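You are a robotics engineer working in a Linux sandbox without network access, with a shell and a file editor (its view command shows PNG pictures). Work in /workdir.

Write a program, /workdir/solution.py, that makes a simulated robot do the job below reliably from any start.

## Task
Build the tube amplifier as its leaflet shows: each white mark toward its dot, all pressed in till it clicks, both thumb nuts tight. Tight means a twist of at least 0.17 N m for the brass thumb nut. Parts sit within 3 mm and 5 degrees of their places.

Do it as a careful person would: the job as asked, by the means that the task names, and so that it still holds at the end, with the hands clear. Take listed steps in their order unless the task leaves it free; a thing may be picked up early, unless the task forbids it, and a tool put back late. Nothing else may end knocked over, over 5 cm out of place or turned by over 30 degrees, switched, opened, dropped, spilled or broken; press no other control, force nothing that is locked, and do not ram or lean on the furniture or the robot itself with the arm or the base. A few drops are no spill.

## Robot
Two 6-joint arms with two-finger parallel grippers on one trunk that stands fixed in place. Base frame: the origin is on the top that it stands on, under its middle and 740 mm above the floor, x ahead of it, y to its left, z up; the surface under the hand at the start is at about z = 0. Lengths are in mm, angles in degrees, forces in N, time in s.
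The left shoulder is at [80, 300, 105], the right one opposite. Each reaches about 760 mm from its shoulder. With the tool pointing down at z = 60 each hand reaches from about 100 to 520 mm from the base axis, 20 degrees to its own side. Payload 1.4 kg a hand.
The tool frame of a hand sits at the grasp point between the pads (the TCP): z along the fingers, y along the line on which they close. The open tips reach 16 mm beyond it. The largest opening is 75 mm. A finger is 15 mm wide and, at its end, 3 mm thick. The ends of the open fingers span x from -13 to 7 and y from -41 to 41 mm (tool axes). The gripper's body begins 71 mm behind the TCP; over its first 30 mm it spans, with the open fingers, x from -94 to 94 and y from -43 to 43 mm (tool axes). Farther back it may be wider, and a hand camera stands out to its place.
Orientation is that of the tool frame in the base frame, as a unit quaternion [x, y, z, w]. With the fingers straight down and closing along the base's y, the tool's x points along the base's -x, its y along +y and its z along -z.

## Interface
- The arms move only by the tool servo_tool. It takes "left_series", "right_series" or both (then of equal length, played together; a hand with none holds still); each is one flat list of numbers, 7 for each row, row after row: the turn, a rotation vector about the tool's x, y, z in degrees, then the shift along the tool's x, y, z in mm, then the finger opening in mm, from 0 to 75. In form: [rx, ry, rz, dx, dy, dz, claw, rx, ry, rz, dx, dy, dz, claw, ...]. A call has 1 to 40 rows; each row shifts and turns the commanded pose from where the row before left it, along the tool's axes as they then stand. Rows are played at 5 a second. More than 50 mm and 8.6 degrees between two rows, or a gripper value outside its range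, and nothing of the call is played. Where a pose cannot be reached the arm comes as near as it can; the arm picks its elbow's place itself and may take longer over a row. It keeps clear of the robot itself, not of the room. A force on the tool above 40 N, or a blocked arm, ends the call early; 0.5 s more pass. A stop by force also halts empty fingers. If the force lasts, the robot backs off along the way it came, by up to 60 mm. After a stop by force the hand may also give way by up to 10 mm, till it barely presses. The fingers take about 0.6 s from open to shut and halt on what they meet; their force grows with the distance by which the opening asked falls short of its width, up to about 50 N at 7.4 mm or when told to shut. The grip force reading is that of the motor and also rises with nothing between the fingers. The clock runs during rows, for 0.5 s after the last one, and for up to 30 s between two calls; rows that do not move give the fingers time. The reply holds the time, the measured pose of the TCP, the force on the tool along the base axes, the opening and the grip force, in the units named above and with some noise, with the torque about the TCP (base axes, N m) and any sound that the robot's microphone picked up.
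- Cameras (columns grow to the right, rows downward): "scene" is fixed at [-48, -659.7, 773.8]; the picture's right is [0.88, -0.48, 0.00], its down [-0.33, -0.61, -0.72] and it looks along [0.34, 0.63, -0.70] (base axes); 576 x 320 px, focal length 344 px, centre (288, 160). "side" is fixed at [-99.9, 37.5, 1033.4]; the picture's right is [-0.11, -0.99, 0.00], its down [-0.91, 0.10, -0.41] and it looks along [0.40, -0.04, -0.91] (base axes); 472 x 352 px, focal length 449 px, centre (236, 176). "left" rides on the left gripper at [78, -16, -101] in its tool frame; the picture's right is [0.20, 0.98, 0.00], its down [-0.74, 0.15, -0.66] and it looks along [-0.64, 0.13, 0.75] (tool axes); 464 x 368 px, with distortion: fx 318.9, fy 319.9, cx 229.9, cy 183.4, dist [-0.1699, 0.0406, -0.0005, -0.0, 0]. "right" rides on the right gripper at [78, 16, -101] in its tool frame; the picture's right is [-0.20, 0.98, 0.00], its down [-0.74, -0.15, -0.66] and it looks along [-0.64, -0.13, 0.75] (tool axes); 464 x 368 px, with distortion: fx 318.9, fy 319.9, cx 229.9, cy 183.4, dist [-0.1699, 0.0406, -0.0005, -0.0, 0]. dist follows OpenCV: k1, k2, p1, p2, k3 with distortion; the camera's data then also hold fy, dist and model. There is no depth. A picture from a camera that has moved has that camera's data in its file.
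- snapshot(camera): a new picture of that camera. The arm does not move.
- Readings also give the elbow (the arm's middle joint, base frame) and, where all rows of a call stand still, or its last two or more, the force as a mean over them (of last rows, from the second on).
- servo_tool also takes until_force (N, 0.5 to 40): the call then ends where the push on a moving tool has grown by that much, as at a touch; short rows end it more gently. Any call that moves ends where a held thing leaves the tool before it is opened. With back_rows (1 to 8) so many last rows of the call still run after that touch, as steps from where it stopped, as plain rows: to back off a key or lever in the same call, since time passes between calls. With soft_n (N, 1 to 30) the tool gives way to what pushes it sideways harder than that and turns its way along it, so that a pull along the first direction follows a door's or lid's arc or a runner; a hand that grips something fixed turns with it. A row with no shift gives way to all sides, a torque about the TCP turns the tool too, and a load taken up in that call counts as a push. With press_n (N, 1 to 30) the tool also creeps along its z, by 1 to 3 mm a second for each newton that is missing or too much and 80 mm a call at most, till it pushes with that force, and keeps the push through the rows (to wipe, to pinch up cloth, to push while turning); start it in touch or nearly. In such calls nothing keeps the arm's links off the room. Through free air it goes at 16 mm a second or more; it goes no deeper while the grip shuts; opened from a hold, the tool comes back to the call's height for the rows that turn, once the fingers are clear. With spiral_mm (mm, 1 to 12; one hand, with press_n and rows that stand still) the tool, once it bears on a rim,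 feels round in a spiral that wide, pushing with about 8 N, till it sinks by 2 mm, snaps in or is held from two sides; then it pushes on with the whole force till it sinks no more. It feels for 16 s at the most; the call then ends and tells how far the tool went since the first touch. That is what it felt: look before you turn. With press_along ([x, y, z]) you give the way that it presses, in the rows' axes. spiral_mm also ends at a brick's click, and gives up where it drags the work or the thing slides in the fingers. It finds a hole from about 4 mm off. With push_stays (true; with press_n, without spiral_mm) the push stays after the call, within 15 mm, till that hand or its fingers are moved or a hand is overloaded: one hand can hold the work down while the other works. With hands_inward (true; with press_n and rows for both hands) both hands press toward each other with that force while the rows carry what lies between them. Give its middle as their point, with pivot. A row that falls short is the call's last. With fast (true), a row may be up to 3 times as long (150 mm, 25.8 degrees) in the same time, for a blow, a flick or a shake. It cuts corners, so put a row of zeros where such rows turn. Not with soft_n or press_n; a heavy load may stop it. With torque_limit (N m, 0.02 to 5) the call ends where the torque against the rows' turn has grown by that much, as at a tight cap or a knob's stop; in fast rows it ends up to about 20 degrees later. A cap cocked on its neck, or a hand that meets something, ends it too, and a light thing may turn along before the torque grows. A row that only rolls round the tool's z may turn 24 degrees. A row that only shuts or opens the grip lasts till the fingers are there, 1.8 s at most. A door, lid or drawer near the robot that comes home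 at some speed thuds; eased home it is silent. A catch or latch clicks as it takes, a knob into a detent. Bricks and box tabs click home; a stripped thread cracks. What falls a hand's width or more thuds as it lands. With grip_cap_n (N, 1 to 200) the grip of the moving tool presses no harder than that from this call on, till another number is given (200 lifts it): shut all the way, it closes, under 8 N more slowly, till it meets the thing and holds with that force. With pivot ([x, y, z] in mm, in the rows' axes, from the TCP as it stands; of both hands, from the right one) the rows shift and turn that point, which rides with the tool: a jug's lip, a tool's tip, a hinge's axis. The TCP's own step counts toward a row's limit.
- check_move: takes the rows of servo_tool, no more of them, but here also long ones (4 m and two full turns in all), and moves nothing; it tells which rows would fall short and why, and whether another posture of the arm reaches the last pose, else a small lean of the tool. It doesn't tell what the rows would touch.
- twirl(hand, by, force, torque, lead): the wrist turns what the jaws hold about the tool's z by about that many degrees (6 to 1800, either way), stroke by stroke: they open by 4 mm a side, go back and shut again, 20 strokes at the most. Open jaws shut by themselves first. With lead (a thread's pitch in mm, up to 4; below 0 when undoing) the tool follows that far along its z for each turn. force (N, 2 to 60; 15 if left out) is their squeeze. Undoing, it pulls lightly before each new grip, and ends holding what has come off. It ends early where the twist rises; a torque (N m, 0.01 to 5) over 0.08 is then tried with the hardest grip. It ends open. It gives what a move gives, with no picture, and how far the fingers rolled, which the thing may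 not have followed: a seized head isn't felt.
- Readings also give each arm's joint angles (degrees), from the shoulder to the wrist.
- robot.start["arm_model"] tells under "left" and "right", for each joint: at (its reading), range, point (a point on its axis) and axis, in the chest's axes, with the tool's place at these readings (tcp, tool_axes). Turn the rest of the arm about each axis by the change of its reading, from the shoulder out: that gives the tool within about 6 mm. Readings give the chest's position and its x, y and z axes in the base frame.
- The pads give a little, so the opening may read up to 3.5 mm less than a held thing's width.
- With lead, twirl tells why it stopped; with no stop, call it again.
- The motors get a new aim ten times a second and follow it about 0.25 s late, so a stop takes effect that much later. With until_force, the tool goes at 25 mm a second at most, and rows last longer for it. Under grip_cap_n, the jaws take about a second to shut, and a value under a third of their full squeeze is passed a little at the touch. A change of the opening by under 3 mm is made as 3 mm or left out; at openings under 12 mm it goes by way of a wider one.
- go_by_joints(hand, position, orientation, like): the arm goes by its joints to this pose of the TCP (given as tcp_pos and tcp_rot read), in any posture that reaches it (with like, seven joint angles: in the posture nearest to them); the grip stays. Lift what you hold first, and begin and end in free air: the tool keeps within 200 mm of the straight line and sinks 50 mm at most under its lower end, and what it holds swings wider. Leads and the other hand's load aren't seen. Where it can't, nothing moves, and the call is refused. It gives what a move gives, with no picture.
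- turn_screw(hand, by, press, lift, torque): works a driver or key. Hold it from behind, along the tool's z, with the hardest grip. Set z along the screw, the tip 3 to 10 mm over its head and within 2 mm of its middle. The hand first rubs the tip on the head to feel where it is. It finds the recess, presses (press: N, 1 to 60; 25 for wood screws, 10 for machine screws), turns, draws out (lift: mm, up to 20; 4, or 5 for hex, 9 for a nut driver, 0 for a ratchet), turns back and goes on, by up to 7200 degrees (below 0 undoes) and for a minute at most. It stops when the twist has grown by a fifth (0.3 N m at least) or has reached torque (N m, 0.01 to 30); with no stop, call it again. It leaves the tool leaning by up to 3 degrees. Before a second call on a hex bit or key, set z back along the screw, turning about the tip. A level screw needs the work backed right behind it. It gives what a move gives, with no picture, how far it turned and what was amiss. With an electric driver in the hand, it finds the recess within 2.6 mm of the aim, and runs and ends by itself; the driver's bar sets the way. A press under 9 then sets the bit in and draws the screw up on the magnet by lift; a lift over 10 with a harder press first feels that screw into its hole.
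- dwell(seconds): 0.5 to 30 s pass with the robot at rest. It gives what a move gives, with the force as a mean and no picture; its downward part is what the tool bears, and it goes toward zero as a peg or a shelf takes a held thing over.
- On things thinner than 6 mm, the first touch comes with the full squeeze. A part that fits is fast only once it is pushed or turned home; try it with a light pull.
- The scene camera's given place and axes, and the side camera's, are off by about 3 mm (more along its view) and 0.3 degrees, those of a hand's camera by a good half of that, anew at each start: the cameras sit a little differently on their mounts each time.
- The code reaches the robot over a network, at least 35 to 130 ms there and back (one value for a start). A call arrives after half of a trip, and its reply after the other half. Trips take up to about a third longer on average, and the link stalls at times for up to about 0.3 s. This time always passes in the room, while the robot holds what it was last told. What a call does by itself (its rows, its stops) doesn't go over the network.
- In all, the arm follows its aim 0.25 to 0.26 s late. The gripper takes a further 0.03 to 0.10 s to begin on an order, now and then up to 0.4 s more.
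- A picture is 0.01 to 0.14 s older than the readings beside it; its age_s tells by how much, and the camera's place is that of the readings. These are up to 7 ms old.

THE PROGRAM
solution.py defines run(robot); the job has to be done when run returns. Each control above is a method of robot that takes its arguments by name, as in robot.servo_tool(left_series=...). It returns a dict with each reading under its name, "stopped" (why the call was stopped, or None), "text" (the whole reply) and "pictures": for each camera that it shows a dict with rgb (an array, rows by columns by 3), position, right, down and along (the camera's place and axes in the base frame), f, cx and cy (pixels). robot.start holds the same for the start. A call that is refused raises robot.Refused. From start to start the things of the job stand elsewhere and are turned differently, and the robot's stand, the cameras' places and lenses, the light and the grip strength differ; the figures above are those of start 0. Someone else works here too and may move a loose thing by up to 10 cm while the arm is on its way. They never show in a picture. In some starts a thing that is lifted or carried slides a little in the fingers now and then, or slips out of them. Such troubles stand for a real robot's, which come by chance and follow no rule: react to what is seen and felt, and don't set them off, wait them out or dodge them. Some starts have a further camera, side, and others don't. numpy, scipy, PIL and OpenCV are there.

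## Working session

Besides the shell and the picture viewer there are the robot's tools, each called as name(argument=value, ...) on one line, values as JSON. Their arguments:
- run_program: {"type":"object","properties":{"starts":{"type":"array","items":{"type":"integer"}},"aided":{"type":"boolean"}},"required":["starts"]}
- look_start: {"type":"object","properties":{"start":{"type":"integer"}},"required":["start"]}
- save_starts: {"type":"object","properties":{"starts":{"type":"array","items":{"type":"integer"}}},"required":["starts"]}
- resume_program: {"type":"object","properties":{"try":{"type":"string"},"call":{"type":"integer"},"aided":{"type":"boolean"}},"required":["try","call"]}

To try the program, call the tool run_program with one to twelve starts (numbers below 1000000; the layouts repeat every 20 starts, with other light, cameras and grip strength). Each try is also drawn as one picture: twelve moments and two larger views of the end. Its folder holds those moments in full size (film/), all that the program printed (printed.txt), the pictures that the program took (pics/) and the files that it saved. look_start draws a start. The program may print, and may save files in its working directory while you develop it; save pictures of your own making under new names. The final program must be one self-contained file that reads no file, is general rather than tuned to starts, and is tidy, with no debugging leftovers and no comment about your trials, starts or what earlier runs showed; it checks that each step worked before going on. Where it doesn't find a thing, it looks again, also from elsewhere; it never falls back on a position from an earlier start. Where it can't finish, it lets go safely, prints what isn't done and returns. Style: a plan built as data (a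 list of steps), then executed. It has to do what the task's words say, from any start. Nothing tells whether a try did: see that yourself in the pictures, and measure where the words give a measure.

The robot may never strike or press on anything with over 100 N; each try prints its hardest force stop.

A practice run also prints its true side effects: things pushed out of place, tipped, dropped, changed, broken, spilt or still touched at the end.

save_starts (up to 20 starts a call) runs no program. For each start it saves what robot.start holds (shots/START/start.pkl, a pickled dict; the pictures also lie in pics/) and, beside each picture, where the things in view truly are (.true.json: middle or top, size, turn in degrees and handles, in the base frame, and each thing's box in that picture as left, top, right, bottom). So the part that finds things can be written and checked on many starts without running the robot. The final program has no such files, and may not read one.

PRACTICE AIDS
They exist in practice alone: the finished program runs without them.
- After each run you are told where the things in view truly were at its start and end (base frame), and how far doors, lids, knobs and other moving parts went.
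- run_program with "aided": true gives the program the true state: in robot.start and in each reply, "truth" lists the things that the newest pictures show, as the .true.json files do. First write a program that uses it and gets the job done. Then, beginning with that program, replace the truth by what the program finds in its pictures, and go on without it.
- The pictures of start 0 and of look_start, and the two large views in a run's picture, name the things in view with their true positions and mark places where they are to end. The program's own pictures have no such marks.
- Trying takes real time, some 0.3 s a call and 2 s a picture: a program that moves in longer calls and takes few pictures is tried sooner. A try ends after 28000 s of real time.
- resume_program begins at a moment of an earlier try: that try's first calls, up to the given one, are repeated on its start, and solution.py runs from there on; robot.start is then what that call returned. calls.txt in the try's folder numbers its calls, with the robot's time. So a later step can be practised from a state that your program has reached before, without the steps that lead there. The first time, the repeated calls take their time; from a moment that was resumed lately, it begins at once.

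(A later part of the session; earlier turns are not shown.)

```bash
cd /workdir; cat src/h_hands.py
```

```text
# ---------------------------------------------------------------- taking and fitting parts

# The point between the pads through which a held part's axis runs, and the finger tips' low edge.
PAD, TIP = np.array([1.0, 0.0, 8.0]), np.array([7.0, 0.0, 16.0])
# Shifts (toward the rear, to the left) and turns with which a part that does not go in is tried.
TRIES = [(0, 0, 0), (0, 0, 0), (1.5, 0, 0), (-1.5, 0, 0), (0, 1.3, 2), (0, -1.3, -2), (3, 0, 2),
         (-3, 0, -2), (1.8, 1.5, -3), (-1.8, -1.5, 3), (1.8, -1.5, 0), (-1.8, 1.5, 0)]
# The forces in N with which a part is pressed till it clicks.
FORCES = (14, 18, 22, 26, 30, 34, 38)
# Places on the mat, in the chassis' frame, where a part may be set down for a new grasp.
STAGES = [(-150, 0), (-150, 45), (-150, -45),
          *((x, y) for x in (-90, -150) for y in (230, -230, 300, -300))]


@dataclass(frozen=True)
class Slot:
    """Where a part belongs, in the chassis' frame."""
    kind: Kind
    place: tuple
    seat: float                     # the height of the part when it is home
    rim: float                      # how much higher it stands when it is caught on the rim
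    over: float = 0.0               # how much higher still it has to come in
    clicks: bool = True

    def __str__(self):
        side = "left" if self.place[1] > 0 else "right" if self.place[1] < 0 else "middle"
        return "%s %s" % (side, self.kind.name)


@dataclass
class Way:
    """How a part is to be carried: the hand's pose in the part's frame, and where the part ends."""
    cost: float
    arm: Arm = None
    part: Part = None
    grasp: np.ndarray = None
    goal: np.ndarray = None


def grasp_of(kind, yaw, lean):
    """A hand's pose in the frame of the part that it holds."""
    return tool_pose(UP * kind.grip, yaw, lean) @ frame(-PAD)


def squared_up(kind, hold):
    """A part's pose in the hand once the pads have centred it."""
    axis = hold[:3, 2] * [1, 0, 1]
    rotation = turn(np.degrees(np.cross(hold[:3, 2], axis / np.linalg.norm(axis)))) @ hold[:3, :3]
    if kind.square:
        rotation = rotation @ turn(UP * ((bearing(rotation[1]) + 45) % 90 - 45))
    middle = carry(hold, UP * kind.grip) * [1, 0, 1]
    return frame(middle - rotation[:, 2] * kind.grip, rotation)


def fit_held(view, kind, hold, pillars=()):
    """A held part as the picture has it, near the pose that it had in the hand."""
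    pose, across = view.tool @ hold, view.tool[:3, 1]
    axes = np.array([np.cross(across, pose[:3, 2]), across, pose[:3, 2]])
    swing = np.radians(np.cross(np.eye(3), pose[:3, 2] * kind.grip)).T
    spread = np.array([1.2, 2.0, 1.2, 0.5, 1.2, 1.0 if kind.square else 3.0])
    whiten = np.block([[axes, axes @ swing], [np.zeros((3, 3)), axes]]) / spread[:, None]
    depth = np.r_[unit(pose[:3, 3] - view.eye), 0, 0, 0] / (0.025 * kind.height)
    return fit_part(view, kind.lifted, pose, np.vstack([whiten, depth]), pillars)


def slid_holds(view, kind, hold, count=5):
    """The likeliest poses in the hand of a part that has slid and swung between the pads."""
    shape = kind.lifted.body(carry(inverse(view.tool @ hold), view.eye), 4.0)
    slides = grid((-15, 15), (0, 0), (-15, 24), spacing=1.0)
    middle, found = frame(carry(hold, UP * kind.grip)), []
    unlikely = 0.02 * np.abs(slides @ hold[:3, :2]).sum(1) + 0.002 * np.abs(slides @ hold[:3, 2])
    for swing in range(-30, 31, 3):
        swung = nudged(middle, np.array([0, 0, 0, 0, swing, 0])) @ inverse(middle) @ hold
        points, onward = (carry(view.tool, carry(swung, shape[:, :3] + step * shape[:, 3:]) + slides[:, None])
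                          for step in (0, 0.5))
        doubts = unlikely + 0.003 * abs(swing)
        scores = matches(view, points, onward) - doubts
        best = scores.argmax()
        found.append((scores[best], shifted(swung, slides[best]), doubts[best]))
    return [entry[1:] for entry in sorted(found, key=lambda entry: -entry[0])[:count]]


class Hands(Bench):
    """Takes parts and sets them down."""

    def __init__(self, robot, slots):
        super().__init__(robot)
        self.slots = slots
        # The poses at which a hand has had trouble.
        self.shunned = []

    def part_in(self, slot):
        return next((part for part in self.beneath(self.on_chassis(*slot.place))
                     if part.kind is slot.kind and part.fitted), None)

    def parts_for(self, slot):
        """The loose parts, from the one that has the slot's rank from right to left on."""
        rank = sum(other.kind is slot.kind and other.place[1] < slot.place[1]
                   and not self.part_in(other) for other in self.slots)
        parts = sorted(self.loose(slot.kind), key=lambda part: self.from_chassis(part.place)[1])
        if self.lacking(slot.kind):
            raise Trouble("a %s is not to be found" % slot.kind.name)
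        return sorted(parts, key=lambda part: abs(parts.index(part) - rank))

    def awkwardness(self, arm, pose, opening, rise, blocks):
        """How awkward it is for a hand to be at this pose, and to come and go from above."""
        if (self.from_chassis(pose[:3, 3])[1] * arm.side < -90 or not arm.chain.reaches(pose, 4.0)
                or not arm.chain.reaches(shifted(pose, UP * rise))):
            return np.inf
        room = clearance(carry(pose, hand_points(arm, opening)), blocks)
        shun = sum(np.exp(-np.sum((gap(pose, other) / np.repeat([50, 15], 3)) ** 2))
                   for other in self.shunned)
        return np.inf if room < 3 else 0.25 * max(0.0, 12.0 - room) ** 2 + 4 * shun

    def strain(self, arm, pose, point):
        """How far the wrist is wound by pressing down at a point."""
        joints = arm.chain.joints_for(pose)
        wound = arm.chain.wound(joints, point - pose[:3, 3], -35.0 * UP)
        return np.linalg.norm(wound[3:]) if arm.chain.leeway(joints + wound) > 1 else np.inf

    def choose_grasp(self, arm, part, home, rise, least_lean=6):
        """The easiest way for an arm to bring a part to a pose, coming in from rise above it."""
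        kind, blocks = part.kind, self.things(part, *self.beneath(home)) + self.racks()
        spin = 0.0 if kind.marked else yaw_of(self.chassis) - yaw_of(part.pose)
        start, best = upright(part.place, yaw_of(part.pose) + spin), Way(np.inf)
        yaws = np.array((-90, 0, 90) if kind.square else range(-90, 91, 10))
        asides = ((yaws / 40) ** 2 + bool(kind.stripe) * (yaws / 30) ** 4) / 2
        for lean in range(least_lean, 46, 4):
            takes, gives = asides.copy(), asides.copy()
            for i, yaw in enumerate(yaws):
                grasp = grasp_of(kind, yaw, lean)
                takes[i] += self.awkwardness(arm, start @ grasp, kind.width + 16, 35, blocks)
                gives[i] += self.awkwardness(arm, home @ grasp, kind.width + 16, rise, blocks)
                if np.isfinite(gives[i]):
                    gives[i] += self.strain(arm, home @ grasp, home[:3, 3])
            for (i, take), (j, give) in itertools.product(enumerate(takes), enumerate(gives)):
                if (i == j or not kind.marked) and take + give < best.cost:
                    best = Way(take + give, arm, part, grasp_of(kind, yaws[i] + spin, lean),
                               home @ upright((0, 0, 0), yaws[j] - yaws[i] - spin))
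        return best

    def best_way(self, part, *goal):
        ways = (self.choose_grasp(arm, part, *goal) for arm in self.arms.values())
        return min(ways, key=lambda way: way.cost)

    def stages(self, part):
        """The free poses at which a part can be set down."""
        if part.kind.racked:
            places = [other.place for other in self.racked if other.kind is part.kind]
        else:
            places = [self.on_chassis(x, y, MAT_Z - DECK_Z)[:3, 3] for x, y in STAGES]
        others = self.things(part)
        places = [place for place in places
                  if clearance(place[None] + UP * 5, others) > part.kind.radius + 8]
        askew = wrap(yaw_of(part.pose) - yaw_of(self.chassis))
        return [upright(place, yaw_of(self.chassis) + share * askew)
                for share in ((0, 0.5) if part.kind.marked else (0,)) for place in places]

    def restage(self, part, *goal):
        """Moves a part to a place from which a hand can bring it to its goal."""
        for stage in self.stages(part):
            way, pose = self.best_way(part, stage, 30), part.pose
            if way.arm:
                part.pose = way.goal
                onward, part.pose = self.best_way(part, *goal), pose
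                if onward.arm:
                    self.pick(way)
                    self.set_down(way.arm, way.goal)
                    return
        raise Trouble("there is no way to hold the %s" % part.kind.name)

    def fetch(self, slot, rise, least_lean=6):
        """Takes a part for a slot, by way of another place if no grasp gets it there at once."""
        goal, parts = (self.on_chassis(*slot.place, slot.seat), rise, least_lean), self.parts_for(slot)
        way = next((way for way in (self.best_way(part, *goal) for part in parts) if way.arm), None)
        if way is None:
            self.restage(parts[0], *goal)
            way = self.best_way(parts[0], *goal)
        self.pick(way)
        return way

    def sight_part(self, view, part, reach):
        """Brings a standing part's pose up to date, if it shows within reach of its place."""
        pillars = self.pillars(part)
        found = (search(view, part.kind, part.place, reach, pillars, 4)
                 or search(view, part.kind.plain, part.place, min(6, reach), pillars, 4))
        for seen in found[:1]:
            spin = 0.0 if seen.turned else yaw_of(part.pose) - yaw_of(seen.pose)
            part.pose = upright(seen.place, yaw_of(seen.pose) + spin)
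            part.turned |= seen.turned
            say('  seen', view.n, round(seen.merit, 2))
        return bool(found)

    def check_neighbours(self, view, part):
        """Makes sure that the loose parts that show round this one are where they were."""
        for other in self.standing(part):
            pillars = self.pillars(other)
            if (not other.fitted and other.kind is not BAR
                    and np.linalg.norm(other.place - part.place) < 130
                    and share_in_view(view, other, pillars) >= 0.8
                    and not search(view, other.kind.plain, other.place, 6, pillars, 4)):
                self.miss(other)
                raise Trouble("a %s is not where it was" % other.kind.name)

    def pick(self, way):
        """Takes a standing part and lifts it clear."""
        arm, part = way.arm, way.part
        if arm is None:
            raise Trouble("there is no way to hold a part")
        kind, planned = part.kind, part.pose
        lowest = min(LEVELS, key=lambda level: abs(level - planned[2, 3])) - 2.0

        def over(rise):
            pose = shifted(part.pose, UP * (rise + max(0.0, lowest - part.place[2])))
            return pose @ way.grasp @ frame((0, -arm.middle, 0))

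        say(kind.name, arm.name, round(way.cost, 1), 'yaw', round(yaw_of(part.pose @ way.grasp)), round(yaw_of(way.goal @ way.grasp)), 'lean', round(lean_of(way.grasp)), part.place)
        self.give_room(arm)
        arm.claw, high = min(arm.OPEN, kind.width + 24), over(kind.height - kind.grip + 25)
        places = [high[:3, 3] - turn(UP * yaw_of(high))[:, 0] * back for back in (30, 15, 0)]
        self.travel(arm, within_reach(arm, places, yaw_of(high), lean_of(high)))
        for rise, reach in ((20, 15), (0, 6)):
            view = arm.look()
            if not self.sight_part(view, part, reach):
                self.miss(part)
                raise Trouble("the %s is not where it was" % kind.name)
            if rise:
                self.check_neighbours(view, part)
            if abs(gap(planned, part.pose)[5]) > 15 or kind.marked and not (part.turned or rise):
                raise Trouble("the %s's mark is not where it was taken to be" % kind.name)
            arm.move(over(rise), step=10, rest=1)
        arm.settle(over(0), 1.2, 3)
        say('  at', gap(planned, part.pose), gap(over(0), arm.pose))
        if np.linalg.norm(gap(arm.pose, over(0))[:3]) > 5:
            raise Trouble("the hand does not get to the %s" % kind.name)
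        arm.fingers(0, 4)
        if abs(arm.opening - kind.width) > 3:
            raise Trouble("the fingers missed the %s" % kind.name)
        arm.part, arm.hold = part, squared_up(kind, inverse(arm.pose) @ part.pose)
        arm.taken = shifted(arm.hold, [0, arm.middle, 0])
        arm.nudge(UP * (kind.spigot + 22), step=6)
        self.sight_held(arm, arm.look())
        arm.middle += 0.6 * (carry(arm.hold, UP * kind.grip)[1] - arm.middle)
        save_state(self, 'picked')

    def sight_held(self, arm, view):
        """Brings the pose of the part in the hand up to date."""
        kind = arm.part.kind
        if abs(arm.opening - kind.width) > 3:
            raise Trouble("the %s is lost" % kind.name)
        seen = fit_held(view, kind, arm.taken)
        if seen.merit < 0.7:
            needed = seen.merit + 0.15
            for hold, doubt in slid_holds(view, kind, arm.taken):
                other = fit_held(view, kind, hold)
                if other.merit - doubt > needed:
                    seen, needed = other, other.merit - doubt
                    say('  SLID', gap(arm.taken, inverse(view.tool) @ other.pose))
                    arm.taken = inverse(view.tool) @ other.pose
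        say('  held', view.n, round(seen.merit, 2), gap(arm.taken, inverse(view.tool) @ seen.pose))
        if seen.merit > 0.5:
            arm.hold = inverse(view.tool) @ seen.pose

    def lower(self, arm, home, weight=1.0):
        """Lets the held part down in small steps, keeping it over its home, till it bears.

        The hand's aim is then left by weight below where the hand is.
        """
        asked = rise = gap(home, arm.pose @ arm.hold)[2]
        while rise - asked < 4.0 and asked > -1.0:
            miss = gap(arm.pose, shifted(home, UP * rise) @ inverse(arm.hold))
            arm.nudge(0.6 * miss - [0, 0, 2.5, 0, 0, 0], step=2.0)
            asked, rise = asked - 2.5, gap(home, arm.pose @ arm.hold)[2]
            say('  down', round(asked, 1), gap(home, arm.pose @ arm.hold), arm.read('contact_force'))
        arm.nudge(UP * max(0.0, rise - asked - weight))
        return rise

    def let_go(self, arm, pose):
        """Leaves the held part at a pose and draws back."""
        part = arm.part
        arm.fingers(part.kind.width + 14, 3)
        part.pose, arm.part, arm.hold = pose, None, None
        self.draw_back(arm, part.kind.height - part.kind.grip + 20)

    def set_down(self, arm, pose):
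        """Stands the held part on a free place, or in a hole of its rack."""
        def hand_at(rise):
            return shifted(pose, UP * rise) @ inverse(arm.hold)

        kind = arm.part.kind
        depth = RACK_Z - pose[2, 3] + kind.spigot if kind.racked else 0.0
        self.travel(arm, hand_at(depth + 20))
        self.sight_held(arm, arm.look())
        for x, y, _ in TRIES[1:]:
            arm.move(shifted(hand_at(depth + 6), (x, y, 0)), step=6)
            arm.settle(shifted(hand_at(depth + 6), (x, y, 0)), 1.2, 3)
            if self.lower(arm, shifted(pose, (x, y, -5))) < 10 or not kind.racked:
                self.let_go(arm, pose)
                return
        raise Trouble("the %s can't be set down" % kind.name)


class Fitter(Hands):
    """Fits the parts that are plugged or pushed on."""

    def sight_chassis(self, view):
        """How the chassis appears displaced in this view; None where it does not show."""
        covered = [socket for socket in SOCKETS + COLLARS if self.beneath(self.on_chassis(*socket))]
        arm = self.arms[view.hand]
        held = [Part(arm.part.kind, view.tool @ arm.hold).pillar] if arm.part else []
        fit = track_chassis(view, self.chassis, 1.0, self.pillars() + held, covered)
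        say('  chassis', view.n, fit and (fit.count, round(fit.support, 2), gap(self.chassis, fit.pose)))
        return fit and fit.pose @ inverse(self.chassis)

    def insert(self, arm, slot, home):
        """Steers the held part into its slot, till it rests there. Tells where its home truly is."""
        def hand_at(rise):
            return shifted(target, UP * rise) @ inverse(arm.hold)

        seen, target, start = None, home, slot.rim + slot.over
        approach = hand_at(start + 22)
        self.travel(arm, approach if arm.chain.reaches(approach) else hand_at(start + 10))
        others = self.things(*self.beneath(home))
        for x, y, yaw in TRIES:
            for rise, within in ((start + 7, 2.5), (start + 4, 1.0)):
                view = arm.look()
                self.sight_held(arm, view)
                now = self.sight_chassis(view)
                seen = seen if now is None else now
                target = nudged(home if seen is None else seen @ home, np.array([x, y, 0, 0, 0, yaw]))
                points = carry(hand_at(0), hand_points(arm, slot.kind.width))
                if not arm.chain.reaches(hand_at(0), 0.5) or clearance(points, others) < -1:
                    raise Trouble("the %s does not sit right in the fingers" % slot.kind.name)
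                arm.settle(hand_at(rise), within)
            if seen is None:
                self.doubted = True
                raise Trouble("the chassis is not where it was")
            self.lower(arm, target)
            if self.press(arm, target, (6, 10)) < 8 or self.link.heard("snap"):
                return target
            start = slot.rim
            arm.move(hand_at(start + 6), step=5)
        raise Trouble("the %s does not go in" % slot)

    def press(self, arm, home, forces):
        """Presses straight down, ever harder till a click. Tells how far above home the part is."""
        rest, lever = arm.aim, home[:3, 3] - arm.pose[:3, 3]
        last, rise = 0, gap(home, arm.pose @ arm.hold)[2]

        def push(pushes, pause=0):
            arm.play([arm.chain.loaded(rest, lever, -UP * newtons) for newtons in pushes], pause)

        for force in forces:
            if self.link.heard("snap") or rise < -9:
                break
            try:
                push(np.arange(last + 2, force + 1, 2), 1)
            except Stopped as stop:
                say('  STOP', stop)
                return gap(home, arm.pose @ arm.hold)[2]
            sunk = rise - gap(home, arm.pose @ arm.hold)[2]
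            rest, last, rise = shifted(rest, -UP * sunk), force, rise - sunk
            say('  press', force, gap(home, arm.pose @ arm.hold), arm.read('contact_force'), self.link.sounds)
        rest = shifted(rest, UP * 0.08 * last)
        push(np.linspace(last, 0, 5)[1:])
        return rise

    def sight_seat(self, arm, part):
        """How far above its home a fitted part shows; None where it does not."""
        view = arm.look()
        seen = self.sight_chassis(view)
        home = part.pose if seen is None else seen @ part.pose
        fits = (fit_part(view, part.kind, shifted(home, UP * rise), [1, 1, 2, 1, 1, 3],
                         self.pillars(part)) for rise in (0, 4, 8, 12))
        best = max(fits, key=lambda fit: fit.merit)
        say('  home', view.n, round(best.merit, 2), gap(home, best.pose))
        return gap(home, best.pose)[2] if best.merit > 0.5 else None

    def push_home(self, arm, part, forces):
        """Presses on a fitted part's top with the finger tips, for where it slides in their grip."""
        top, opening = carry(part.pose, UP * part.kind.height), round(0.4 * part.kind.width)
        others, choices = self.things(part, *self.beneath(part.pose)), []
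        for yaw, lean in itertools.product(range(-60, 61, 15), range(6, 46, 6)):
            pose = tool_pose(top, yaw_of(self.chassis) + yaw, lean) @ frame(-TIP - (0, arm.middle, 0))
            cost = self.awkwardness(arm, pose, opening, 30, others) + (yaw / 40) ** 2
            if np.isfinite(cost):
                choices.append((cost + self.strain(arm, pose, top), len(choices), pose))
        if not choices:
            raise Trouble("no hand gets on top of the %s" % part.kind.name)
        pose = min(choices)[2]
        self.travel(arm, shifted(pose, UP * 30))
        seen = self.sight_chassis(arm.look())
        home, arm.hold = part.pose if seen is None else seen @ part.pose, inverse(pose) @ part.pose
        arm.fingers(opening)
        arm.settle(shifted(home, UP * 18) @ inverse(arm.hold))
        self.lower(arm, home)
        self.press(arm, home, forces)
        arm.hold = None
        self.draw_back(arm, 25)
        arm.fingers(part.kind.width + 14)

    def fit(self, slot):
        """Brings a part into its slot, and sees to it that it is all the way home."""
        forces = FORCES if slot.clicks else FORCES[:3]
        if not self.part_in(slot):
            way = self.fetch(slot, slot.rim + slot.over + 12)
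            self.link.sounds.clear()
            self.press(way.arm, self.insert(way.arm, slot, way.goal), forces)
            say('RESULT', slot, self.link.sounds)
            way.part.fitted = True
            self.let_go(way.arm, way.goal)
        part = self.part_in(slot)
        arm = min(self.arms.values(), key=lambda arm: np.linalg.norm(arm.pose[:3, 3] - part.place))
        for pushes in range(3):
            if self.link.heard("snap"):
                return
            rise = self.sight_seat(arm, part)
            if rise is not None and rise < 2.2 and (pushes == 2 or not slot.clicks):
                return
            if pushes < 2:
                say('NOTE push home', slot, rise)
                self.push_home(arm, part, (6, 10, *forces))
        raise Trouble("the %s is not home" % slot)
```

```bash
cd /workdir; cat src/i_guard.py src/j_nuts.py src/z_run.py
```

```text
# ---------------------------------------------------------------- the guard bar

def stud_outline(eye):
    """The edges of a post, from the top of its stud."""
    axis, shoulder = np.zeros(2), POST_Z - STUD_Z
    return np.vstack([flanks(eye, axis, POST_R, -45, shoulder - 2, 2.0),
                      near_rim(eye, UP * shoulder, POST_R, 130, 1.5),
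                      flanks(eye, axis, STUD_R - 0.1, shoulder + 1, -2, 1.2),
                      far_rim(eye, np.zeros(3), STUD_R - 0.9, 80, 0.8)])


def end_outline(eye, side):
    """The edges of one end of the bar, from the hole at that end."""
    hole, half = POSTS[0][1], BAR.radius
    shape, tip = BAR.body(eye, 2.0), side * (BAR.length - hole)
    shapes = [shape[shape[:, 1] * side > 20] - [0, side * hole, 0, 0, 0, 0]]
    if (eye[1] - tip) * side > 10:
        shapes.append(stroke((-half, tip, 0.2), (half, tip, 0.2), 2.0))
    if eye[0] < -half - 10:
        shapes.append(stroke((-half, tip, 0.2), (-half, -side * 60, 0.2), 5.0))
    return np.vstack(shapes)


def end_of(arm):
    """The frame of the bar's hole on an arm's side, and of the post for it."""
    return frame((0, arm.side * POSTS[0][1], 0))


def sight_end(arm, view, end, spread, pillars=()):
    """The frame of the bar's hole on an arm's side as its view has it, near a known one; or None."""
    fit = max((fit_outline(view, end @ frame((x, y, 0)), lambda eye: end_outline(eye, arm.side),
                           spread, (12, 8, 5, 3, 2), pillars, prior=end)
               for x, y in ((0, 0), (4, 4), (4, -4), (-4, 4), (-4, -4))), key=lambda fit: fit.count)
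    say('  end', arm.name, view.n, fit.count, round(fit.support, 2), gap(end, fit.pose))
    return fit.pose if fit.support > 0.55 and fit.count > 30 else None


def sight_stud(view, post, pillars):
    """A post's pose at its shoulder as a view has it, near a known one; or None."""
    stud = post @ frame(UP * (STUD_Z - POST_Z))
    fit = max((fit_outline(view, shifted(stud, aside * view.pose[:3, 0]), stud_outline,
                           [2, 2, 0.7, 0.2, 0.2, 0.1], (8, 5, 3, 2), pillars, prior=stud)
               for aside in (0, 2.5, -2.5, 5, -5)), key=lambda fit: fit.count)
    say('  post', view.hand, view.n, fit.count, round(fit.support, 2), gap(stud, fit.pose))
    return fit.pose @ frame(UP * (POST_Z - STUD_Z)) if fit.support > 0.6 else None


class Guard(Fitter):
    """Lays the guard bar on its posts, with a hand at each end."""

    def together(self, goals, step=12.0):
        """Takes hands to true poses at once."""
        moves = {arm: (arm.aim, arm.as_read(goal)) for arm, goal in goals.items()}
        count = max(len(between(*move, step, 4.0)) for move in moves.values())
        self.link.play({arm: [nudged(start, gap(start, end) * (i + 1) / count) for i in range(count)]
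                        for arm, (start, end) in moves.items()}, 1)

    def nudge_bar(self, steps, rest=0):
        """Commands the bar through steps about its middle, each from where it is now."""
        middle = frame(np.mean([(arm.pose @ arm.hold)[:3, 3] for arm in self.arms.values()], 0))
        self.link.play({arm: [nudged(middle, step) @ inverse(middle) @ arm.aim for step in steps]
                        for arm in self.arms.values()}, rest)

    def bar_misses(self, homes):
        """How far each hole lies from its home."""
        return np.array([gap(home, arm.pose @ arm.hold @ end_of(arm)) for arm, home in homes.items()])

    def bar_step(self, misses):
        """The step about the bar's middle that makes up for the misses of its two holes."""
        along, (left, right) = self.chassis[:3, 1], misses[:, :3]
        swing = np.degrees(np.cross(along, left - right) / (2 * POSTS[0][1]))
        return -np.r_[(left + right) / 2, swing + along * (misses[:, 3:].mean(0) @ along)]

    def bar_grasp(self, arm, bar):
        """A hand's pose in the frame of the bar's hole, with which it also gets to the post."""
        end, post = bar.pose @ end_of(arm), self.on_chassis(0, 0, POST_Z) @ end_of(arm)
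        lift = 8.5 if bar.place[2] < BAR.stands - 6 else 0.0
        for inward, lean in itertools.product((47, 35, 60), (30, 34, 26, 38, 22)):
            grasp = frame((0, -inward * arm.side, lift)) @ grasp_of(BAR, -90 * arm.side, lean)
            if all(arm.chain.reaches(shifted(pose, UP * rise) @ grasp, 1.5)
                   for pose, rise in ((end, 0), (end, 40), (post, 19))):
                return grasp
        raise Trouble("the %s hand can't take the guard bar" % arm.name)

    def pick_bar(self, bar):
        if abs(wrap(yaw_of(bar.pose) - yaw_of(self.chassis))) > 90:
            bar.pose = bar.pose @ upright((0, 0, 0), 180)
        ends = {arm: bar.pose @ end_of(arm) for arm in self.arms.values()}
        grasps = {arm: self.bar_grasp(arm, bar) @ frame((0, -arm.middle, 0)) for arm in ends}

        def over(arm, rise):
            return upright(ends[arm][:3, 3] + UP * rise, yaw_of(ends[arm])) @ grasps[arm]

        for arm in ends:
            arm.claw = 62.0
            self.travel(arm, over(arm, 40))
        for rise in (18, 0):
            for arm in ends:
                ends[arm] = sight_end(arm, arm.look(), ends[arm], [3, 3, 3, 1.2, 1.2, 1.2])
                if ends[arm] is None:
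                    self.miss(bar)
                    raise Trouble("the guard bar is not where it was")
            self.together({arm: over(arm, rise) for arm in ends}, 8.0)
        for arm in ends:
            arm.settle(over(arm, 0), 1.0, 3)
        self.grip_bar(ends, 0.0)
        if any(abs(arm.opening - BAR.width) > 3 for arm in ends):
            raise Trouble("the fingers missed the guard bar")
        for arm, end in ends.items():
            arm.part, arm.hold = bar, inverse(arm.pose) @ end @ inverse(end_of(arm))
        self.nudge_bar([np.r_[0, 0, rise, 0, 0, 0] for rise in range(5, 41, 5)])
        self.sight_bar()

    def grip_bar(self, arms, opening):
        for arm in arms:
            arm.claw = opening
        self.link.play({arm: [] for arm in arms}, 4)

    def sight_bar(self):
        """Brings the bar's pose in both hands up to date, and gives their views."""
        views = {}
        for arm in self.arms.values():
            view = views[arm] = arm.look()
            end = sight_end(arm, view, view.tool @ arm.hold @ end_of(arm), [2, 2, 2, 0.8, 0.8, 0.8])
            if end is None or abs(arm.opening - BAR.width) > 3:
                raise Trouble("the guard bar is not as it was in the %s hand" % arm.name)
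            arm.hold = inverse(view.tool) @ end @ inverse(end_of(arm))
        return views

    def sight_posts(self, homes):
        """Brings up to date where the bar's holes belong."""
        for arm, view in self.sight_bar().items():
            x, y, z = (view.tool @ arm.hold @ end_of(arm))[:3, 3]
            post = sight_stud(view, homes[arm], [(x, y, BAR.radius - 1, z, z + BAR.height)])
            homes[arm] = homes[arm] if post is None else post

    def bar_to(self, homes, offset, step=12.0):
        self.together({arm: home @ frame(offset) @ inverse(arm.hold @ end_of(arm))
                       for arm, home in homes.items()}, step)

    def settle_bar(self, homes, rise, within=0.7, tries=4):
        for _ in range(tries):
            misses = self.bar_misses(homes) - [0, 0, rise, 0, 0, 0]
            say('  misses', misses.ravel())
            if np.abs(misses[:, :3]).max() < within:
                break
            self.nudge_bar([0.7 * self.bar_step(misses)])

    def lower_bar(self, homes):
        """Lets the bar down in small steps, its holes over their homes. Tells if it got there."""
        for asked in np.arange(13, -4, -2.0):
            misses = self.bar_misses(homes)
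            if misses[:, 2].max() > asked + 8:
                break
            self.nudge_bar([self.bar_step(misses * [0.6, 0.6, 0, 0, 0, 0] + [0, 0, 2, 0, 0, 0])])
            say('  down', asked, self.bar_misses(homes).ravel(), *[arm.read('contact_force') for arm in homes])
        self.sight_bar()
        return self.bar_misses(homes)[:, 2].max() < 3

    def leave_bar(self, arms):
        self.grip_bar(arms, 60.0)
        for arm in arms:
            arm.part = arm.hold = None
        self.together({arm: shifted(arm.pose, UP * 25) for arm in arms}, 8.0)

    def put_bar_back(self, bar, arms):
        """Lays the bar where it was taken from, with the hands that still hold it."""
        x, _, z = self.from_chassis((arms[0].pose @ arms[0].hold)[:3, 3])
        homes = {arm: bar.pose @ end_of(arm) for arm in arms}
        if x > -110 and z > 40:
            for ahead in (x, -100):
                self.bar_to({arm: self.on_chassis(0, 0, POST_Z) @ end_of(arm) for arm in arms},
                            (ahead, 0, 22), 8.0)
            self.bar_to(homes, (0, 0, 124))
        for rise, step in ((15, 10.0), (-1, 3.0)):
            self.bar_to(homes, (0, 0, rise), step)
        self.leave_bar(arms)

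    def lay_bar(self, bar):
        self.pick_bar(bar)
        save_state(self, 'bar picked')
        homes = {arm: self.on_chassis(0, 0, POST_Z) @ end_of(arm) for arm in self.arms.values()}
        self.nudge_bar([np.r_[0, 0, rise, 0, 0, 0] for rise in range(12, 85, 12)])
        self.bar_to(homes, (-100, 0, 24))
        self.sight_bar()
        self.bar_to(homes, (-37, 0, 19))
        self.sight_posts(homes)
        self.bar_to(homes, (0, 0, 19), 6.0)
        for x, y in ((0, 0), (0, 0), (0, 1.5), (0, -1.5), (1.5, 0), (-1.5, 0), (0, 3), (0, -3)):
            self.sight_posts(homes)
            targets = {arm: home @ frame((x, y, 0)) for arm, home in homes.items()}
            self.settle_bar(targets, 15)
            if self.lower_bar(targets):
                bar.pose, bar.fitted = self.on_chassis(0, 0, POST_Z), True
                self.leave_bar(list(homes))
                return
            back_up = self.bar_step(self.bar_misses(homes) - [0, 0, 20, 0, 0, 0])
            self.nudge_bar([back_up * share for share in (0.25, 0.5, 0.75, 1.0)], 1)
        raise Trouble("the guard bar does not go on its posts")

    def fit_bar(self, slot):
        """Lays the bar on its posts, and looks whether both its ends lie there."""
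        if not self.part_in(slot):
            self.lay_bar(self.parts_for(slot)[0])
        for arm in self.arms.values():
            post = self.on_chassis(0, 0, POST_Z) @ end_of(arm)
            views = itertools.chain([arm.look()], self.looks(arm, [post[:3, 3]]))
            ends = (sight_end(arm, view, post, [3, 3, 3, 0.8, 0.8, 0.8]) for view in views)
            if not any(end is not None and abs(gap(post, end)[2]) < 6 for end in ends):
                raise Trouble("the guard bar does not lie on its %s post" % arm.name)


# ---------------------------------------------------------------- the thumb nuts

# The twists in N m at which a stroke ends, and to which a nut is then wound: 0.17 and a margin.
SNUG, TIGHT = 0.26, 0.31


def sweep(arm, hand):
    """The longest run of yaws, clockwise, for which an arm reaches the pose hand(yaw)."""
    runs = itertools.groupby(range(150, -151, -5), lambda yaw: arm.chain.reaches(hand(yaw), 3.0))
    return max((list(run) for reached, run in runs if reached), key=len, default=[])


def turning_lean(arm, nut):
    """The least lean with which a hand can swing well round a nut at this pose."""
    return max(range(28, 45, 4),
               key=lambda lean: min(21, len(sweep(arm, lambda yaw: nut @ grasp_of(NUT, yaw, lean)))))


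def swing(arm, hand, yaws, **options):
    """Swings the hand round the nut, keeping what its aim is off the first pose."""
    off = gap(arm.as_read(hand(yaws[0])), arm.aim)
    steps = np.linspace(yaws[0], yaws[-1], int(abs(yaws[0] - yaws[-1]) / 8.2) + 2)
    arm.play([nudged(arm.as_read(hand(yaw)), off) for yaw in steps[1:]], **options)


def wind(arm, hand, yaws, twist):
    """Turns the gripped nut slowly till it resists with this twist. Tells whether it did."""
    twists = [0.0]
    for yaw in np.arange(yaws[0], yaws[-1], -2.5):
        swing(arm, hand, [yaw, yaw - 2.5], rest=3)
        twists.append(arm.read("wrist_torque")[2])
        if np.mean(twists[-2:]) >= twist or len(twists) > 24 and max(twists) < 0.6 * twist:
            break
    say('  wound', round(twist, 2), np.array(twists) * 100)
    return np.mean(twists[-2:]) >= twist


class Builder(Guard):
    """Screws the thumb nuts on, and gets out of trouble.

    The wrist can't stand over a post, so it swings round it.
    """

    def start_nut(self, arm, slot):
        """Sets the held nut on its stud and turns it, till a light pull shows that it has caught."""
        def hand(yaw, rise):
            spin = yaw - yaw_of(inverse(arm.hold))
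            return post @ upright((x, y, BAR.height + rise), spin) @ inverse(arm.hold)

        post, x, y = self.on_chassis(*slot.place, POST_Z), 0, 0
        yaws = sweep(arm, lambda yaw: hand(yaw, 16))
        if len(yaws) < 8:
            raise Trouble("the %s hand has no room to turn the nut" % arm.name)
        self.travel(arm, hand(yaws[3], 25))
        for x, y, _ in TRIES:
            for rise in (16, 10):
                view = arm.look()
                self.sight_held(arm, view)
                end = sight_end(arm, view, post, [3, 3, 1, 0.3, 0.3, 0.5],
                                [Part(NUT, view.tool @ arm.hold).pillar])
                post = post if end is None else upright(end[:3, 3], yaw_of(post))
                arm.move(hand(yaws[0], rise), step=6)
                arm.settle(hand(yaws[0], rise), 1.0, 3)
            self.lower(arm, hand(yaws[0], 0) @ arm.hold, 5.0)
            swing(arm, lambda yaw: hand(yaw, 6), yaws)
            if not arm.gives():
                arm.nudge(UP * -9, step=4)
                return
            arm.move(hand(yaws[-1], 16), step=4)
            swing(arm, lambda yaw: hand(yaw, 16), yaws[::-1])
        raise Trouble("the %s does not catch" % slot)

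    def tighten(self, arm, nut, slot):
        """Turns a nut that has caught, stroke by stroke, till it is down and tight."""
        def hand(yaw):
            grasp = grasp_of(NUT, yaw, lean) @ frame((0, -arm.middle, 0))
            return upright(nut.place, yaw_of(self.chassis)) @ grasp

        lean = turning_lean(arm, upright(nut.place, yaw_of(self.chassis)))
        yaws, frictions, snug = sweep(arm, hand), [0.05], False
        if len(yaws) < 8:
            raise Trouble("the %s hand has no room to turn the nut" % arm.name)
        if np.linalg.norm(gap(arm.pose, hand(yaws[0]))[:3]) > 22:
            arm.claw = NUT.width + 16
            self.travel(arm, shifted(hand(yaws[len(yaws) // 2]), UP * 22))
            self.sight_part(arm.look(), nut, 8)
        for count in range(int(4000 / (yaws[0] - yaws[-1])) + 10):
            arm.fingers(NUT.width + 16, 2)
            now = yaw_of(arm.pose) - yaw_of(self.chassis)
            back = np.linspace(now, yaws[0], int(abs(now - yaws[0]) / 7.5) + 2)
            arm.move(*map(hand, back), swing=8.3, rest=1)
            if count % 3 == 0 or snug:
                self.sight_part(arm.look(), nut, 5)
                say('  nut', count, gap(self.on_chassis(*slot.place, slot.seat), nut.pose)[:3], nut_truth(nut.place))
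            arm.settle(hand(yaws[0]), 2.0, 2)
            arm.fingers(0, 3)
            if abs(arm.opening - NUT.width) > 3:
                if not self.sight_part(arm.look(), nut, 8):
                    self.miss(nut)
                raise Trouble("the fingers missed the %s" % slot)
            if snug:
                if wind(arm, hand, yaws, TIGHT + max(0.0, np.median(frictions))):
                    return
                snug = False
                continue
            try:
                swing(arm, hand, yaws, torque_limit=SNUG)
                frictions.append(arm.read("wrist_torque")[2])
            except Stopped:
                snug = True
                say('  stop', count, yaws[0] - yaw_of(arm.pose) + yaw_of(self.chassis))
        raise Trouble("the %s does not get tight" % slot)

    def fit_nut(self, slot):
        """Screws a nut on, and looks whether it has come down on the bar."""
        home = self.on_chassis(*slot.place, slot.seat)
        arm = self.arm_at(home[:3, 3])
        if not self.part_in(slot):
            nut = self.fetch(slot, 20, turning_lean(arm, shifted(home, UP * 16))).part
            self.start_nut(arm, slot)
            nut.pose, nut.fitted = upright((arm.pose @ arm.hold)[:3, 3]), True
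            arm.part = arm.hold = None
            save_state(self, 'caught')
        nut = self.part_in(slot)
        self.tighten(arm, nut, slot)
        arm.fingers(NUT.width + 16, 2)
        self.draw_back(arm, 25)
        view, post = arm.look(), self.on_chassis(*slot.place, POST_Z)
        self.sight_part(view, nut, 5)
        end = sight_end(arm, view, post, [3, 3, 1, 0.3, 0.3, 0.5], [nut.pillar])
        say('RESULT', slot, gap(home, nut.pose)[:3], gap(post if end is None else end, nut.pose)[:3] - UP * 5, nut_truth(nut.place))
        if gap(post if end is None else end, nut.pose)[2] > BAR.height + 3.5:
            raise Trouble("the %s has not come down on the bar" % slot)

    def release(self, arm):
        """Puts a held part back where it was; one that has stuck in a slot stays there."""
        part, pose = arm.part, arm.pose @ arm.hold
        homes = {slot: self.on_chassis(*slot.place, slot.seat) for slot in self.slots}
        for slot, home in homes.items():
            miss = gap(home, pose)
            depth = slot.rim + slot.over + 10 - miss[2]
            if slot.kind is part.kind and np.linalg.norm(miss[:2]) < 6 and depth > 0:
                if not arm.gives():
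                    arm.nudge(UP * -9, step=4)
                    part.fitted = True
                    self.let_go(arm, pose if part.kind is NUT else home)
                    return
                self.draw_back(arm, depth)
        self.set_down(arm, part.pose)

    def recover(self):
        """Empties the hands and takes them up into free air."""
        for arm in self.arms.values():
            part, self.shunned = arm.part, self.shunned + [arm.pose]
            if part and abs(arm.opening - part.kind.width) > 3:
                pose, arm.part, arm.hold = arm.pose @ arm.hold, None, None
                if part in self.standing() and not part.fitted:
                    part.pose = pose
                    self.miss(part)
        for arm in self.arms.values():
            if not arm.part and not arm.parked and arm.pose[2, 3] < DECK_Z + STUD_Z + 20:
                arm.fingers(max(arm.opening + 12, arm.claw))
                self.draw_back(arm, 35)
        holding = [arm for arm in self.arms.values() if arm.part]
        if holding and holding[0].part.kind is BAR and holding[0].part.fitted:
            self.leave_bar(holding)
        elif holding and holding[0].part.kind is BAR:
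            self.put_bar_back(holding[0].part, holding)
        elif holding:
            self.release(holding[0])

    def look_again(self):
        """Brings up to date what has turned out not to be where it was."""
        if self.doubted:
            self.follow_chassis()
            self.doubted = False
        self.gather()

    def withdraw(self):
        for arm in self.arms.values():
            self.park(arm)


# ---------------------------------------------------------------- the plan

@dataclass(frozen=True)
class Step:
    name: str
    action: Callable
    slot: Slot = None

    def take(self, builder):
        self.action(builder, *([self.slot] if self.slot else []))


def fitting(action, *slot, **more):
    slot = Slot(*slot, **more)
    return Step("fit the %s" % slot, action, slot)


# Getting ready, the leaflet's steps in their order, and clearing the hands.
PLAN = [
    Step("calibrate the arms", Builder.calibrate),
    Step("find the parts", Builder.survey),
    *(fitting(Builder.fit, TRANSFORMER, SOCKETS[i], SOCKET_Z, 14.4) for i in (0, 3)),
    *(fitting(Builder.fit, CAPACITOR, SOCKETS[i], SOCKET_Z, 14.4) for i in (2, 1)),
    fitting(Builder.fit, POWER_TUBE, SOCKETS[4], SOCKET_Z, 14.4),
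    fitting(Builder.fit, RECTIFIER, SOCKETS[5], SOCKET_Z, 14.4),
    fitting(Builder.fit, POWER_TUBE, SOCKETS[6], SOCKET_Z, 14.4),
    *(fitting(Builder.fit, SMALL_TUBE, COLLARS[i], 0.0, 12.1, over=5) for i in (2, 0, 1)),
    *(fitting(Builder.fit, SHIELD, collar, FLANGE_Z, 12.1, over=36, clicks=False)
      for collar in COLLARS),
    *(fitting(Builder.fit, KNOB, SHAFTS[i], 1.0, 14.3) for i in (1, 0)),
    fitting(Builder.fit_bar, BAR, (0, 0), POST_Z, STUD_Z - POST_Z, clicks=False),
    *(fitting(Builder.fit_nut, NUT, POSTS[i], POST_Z + BAR.height, 7.0, clicks=False)
      for i in (1, 0)),
    Step("take the hands clear", Builder.withdraw),
]
ATTEMPTS = 6


def attempt(builder, step, troubled=False):
    """Takes a step, and after trouble takes it again. Tells whether it worked."""
    for _ in range(ATTEMPTS):
        try:
            if troubled:
                builder.recover()
                builder.look_again()
            save_state(builder, step.name)
            step.take(builder)
            return True
        except Trouble as trouble:
            print("%s: %s" % (step.name, trouble))
            say('TROUBLE', step.name, trouble); on_trouble(builder)
            troubled = True
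    return False


def run(robot):
    builder = Builder(robot, [step.slot for step in PLAN if step.slot])
    steps = list(PLAN)
    steps = steps[resumed(builder):]  # dev
    while steps and attempt(builder, steps[0]):
        steps.pop(0)
    if steps:
        builder.missed.clear()
        if attempt(builder, steps[-1], troubled=True):
            steps.pop()
    for step in steps:
        print("not done:", step.name)
```

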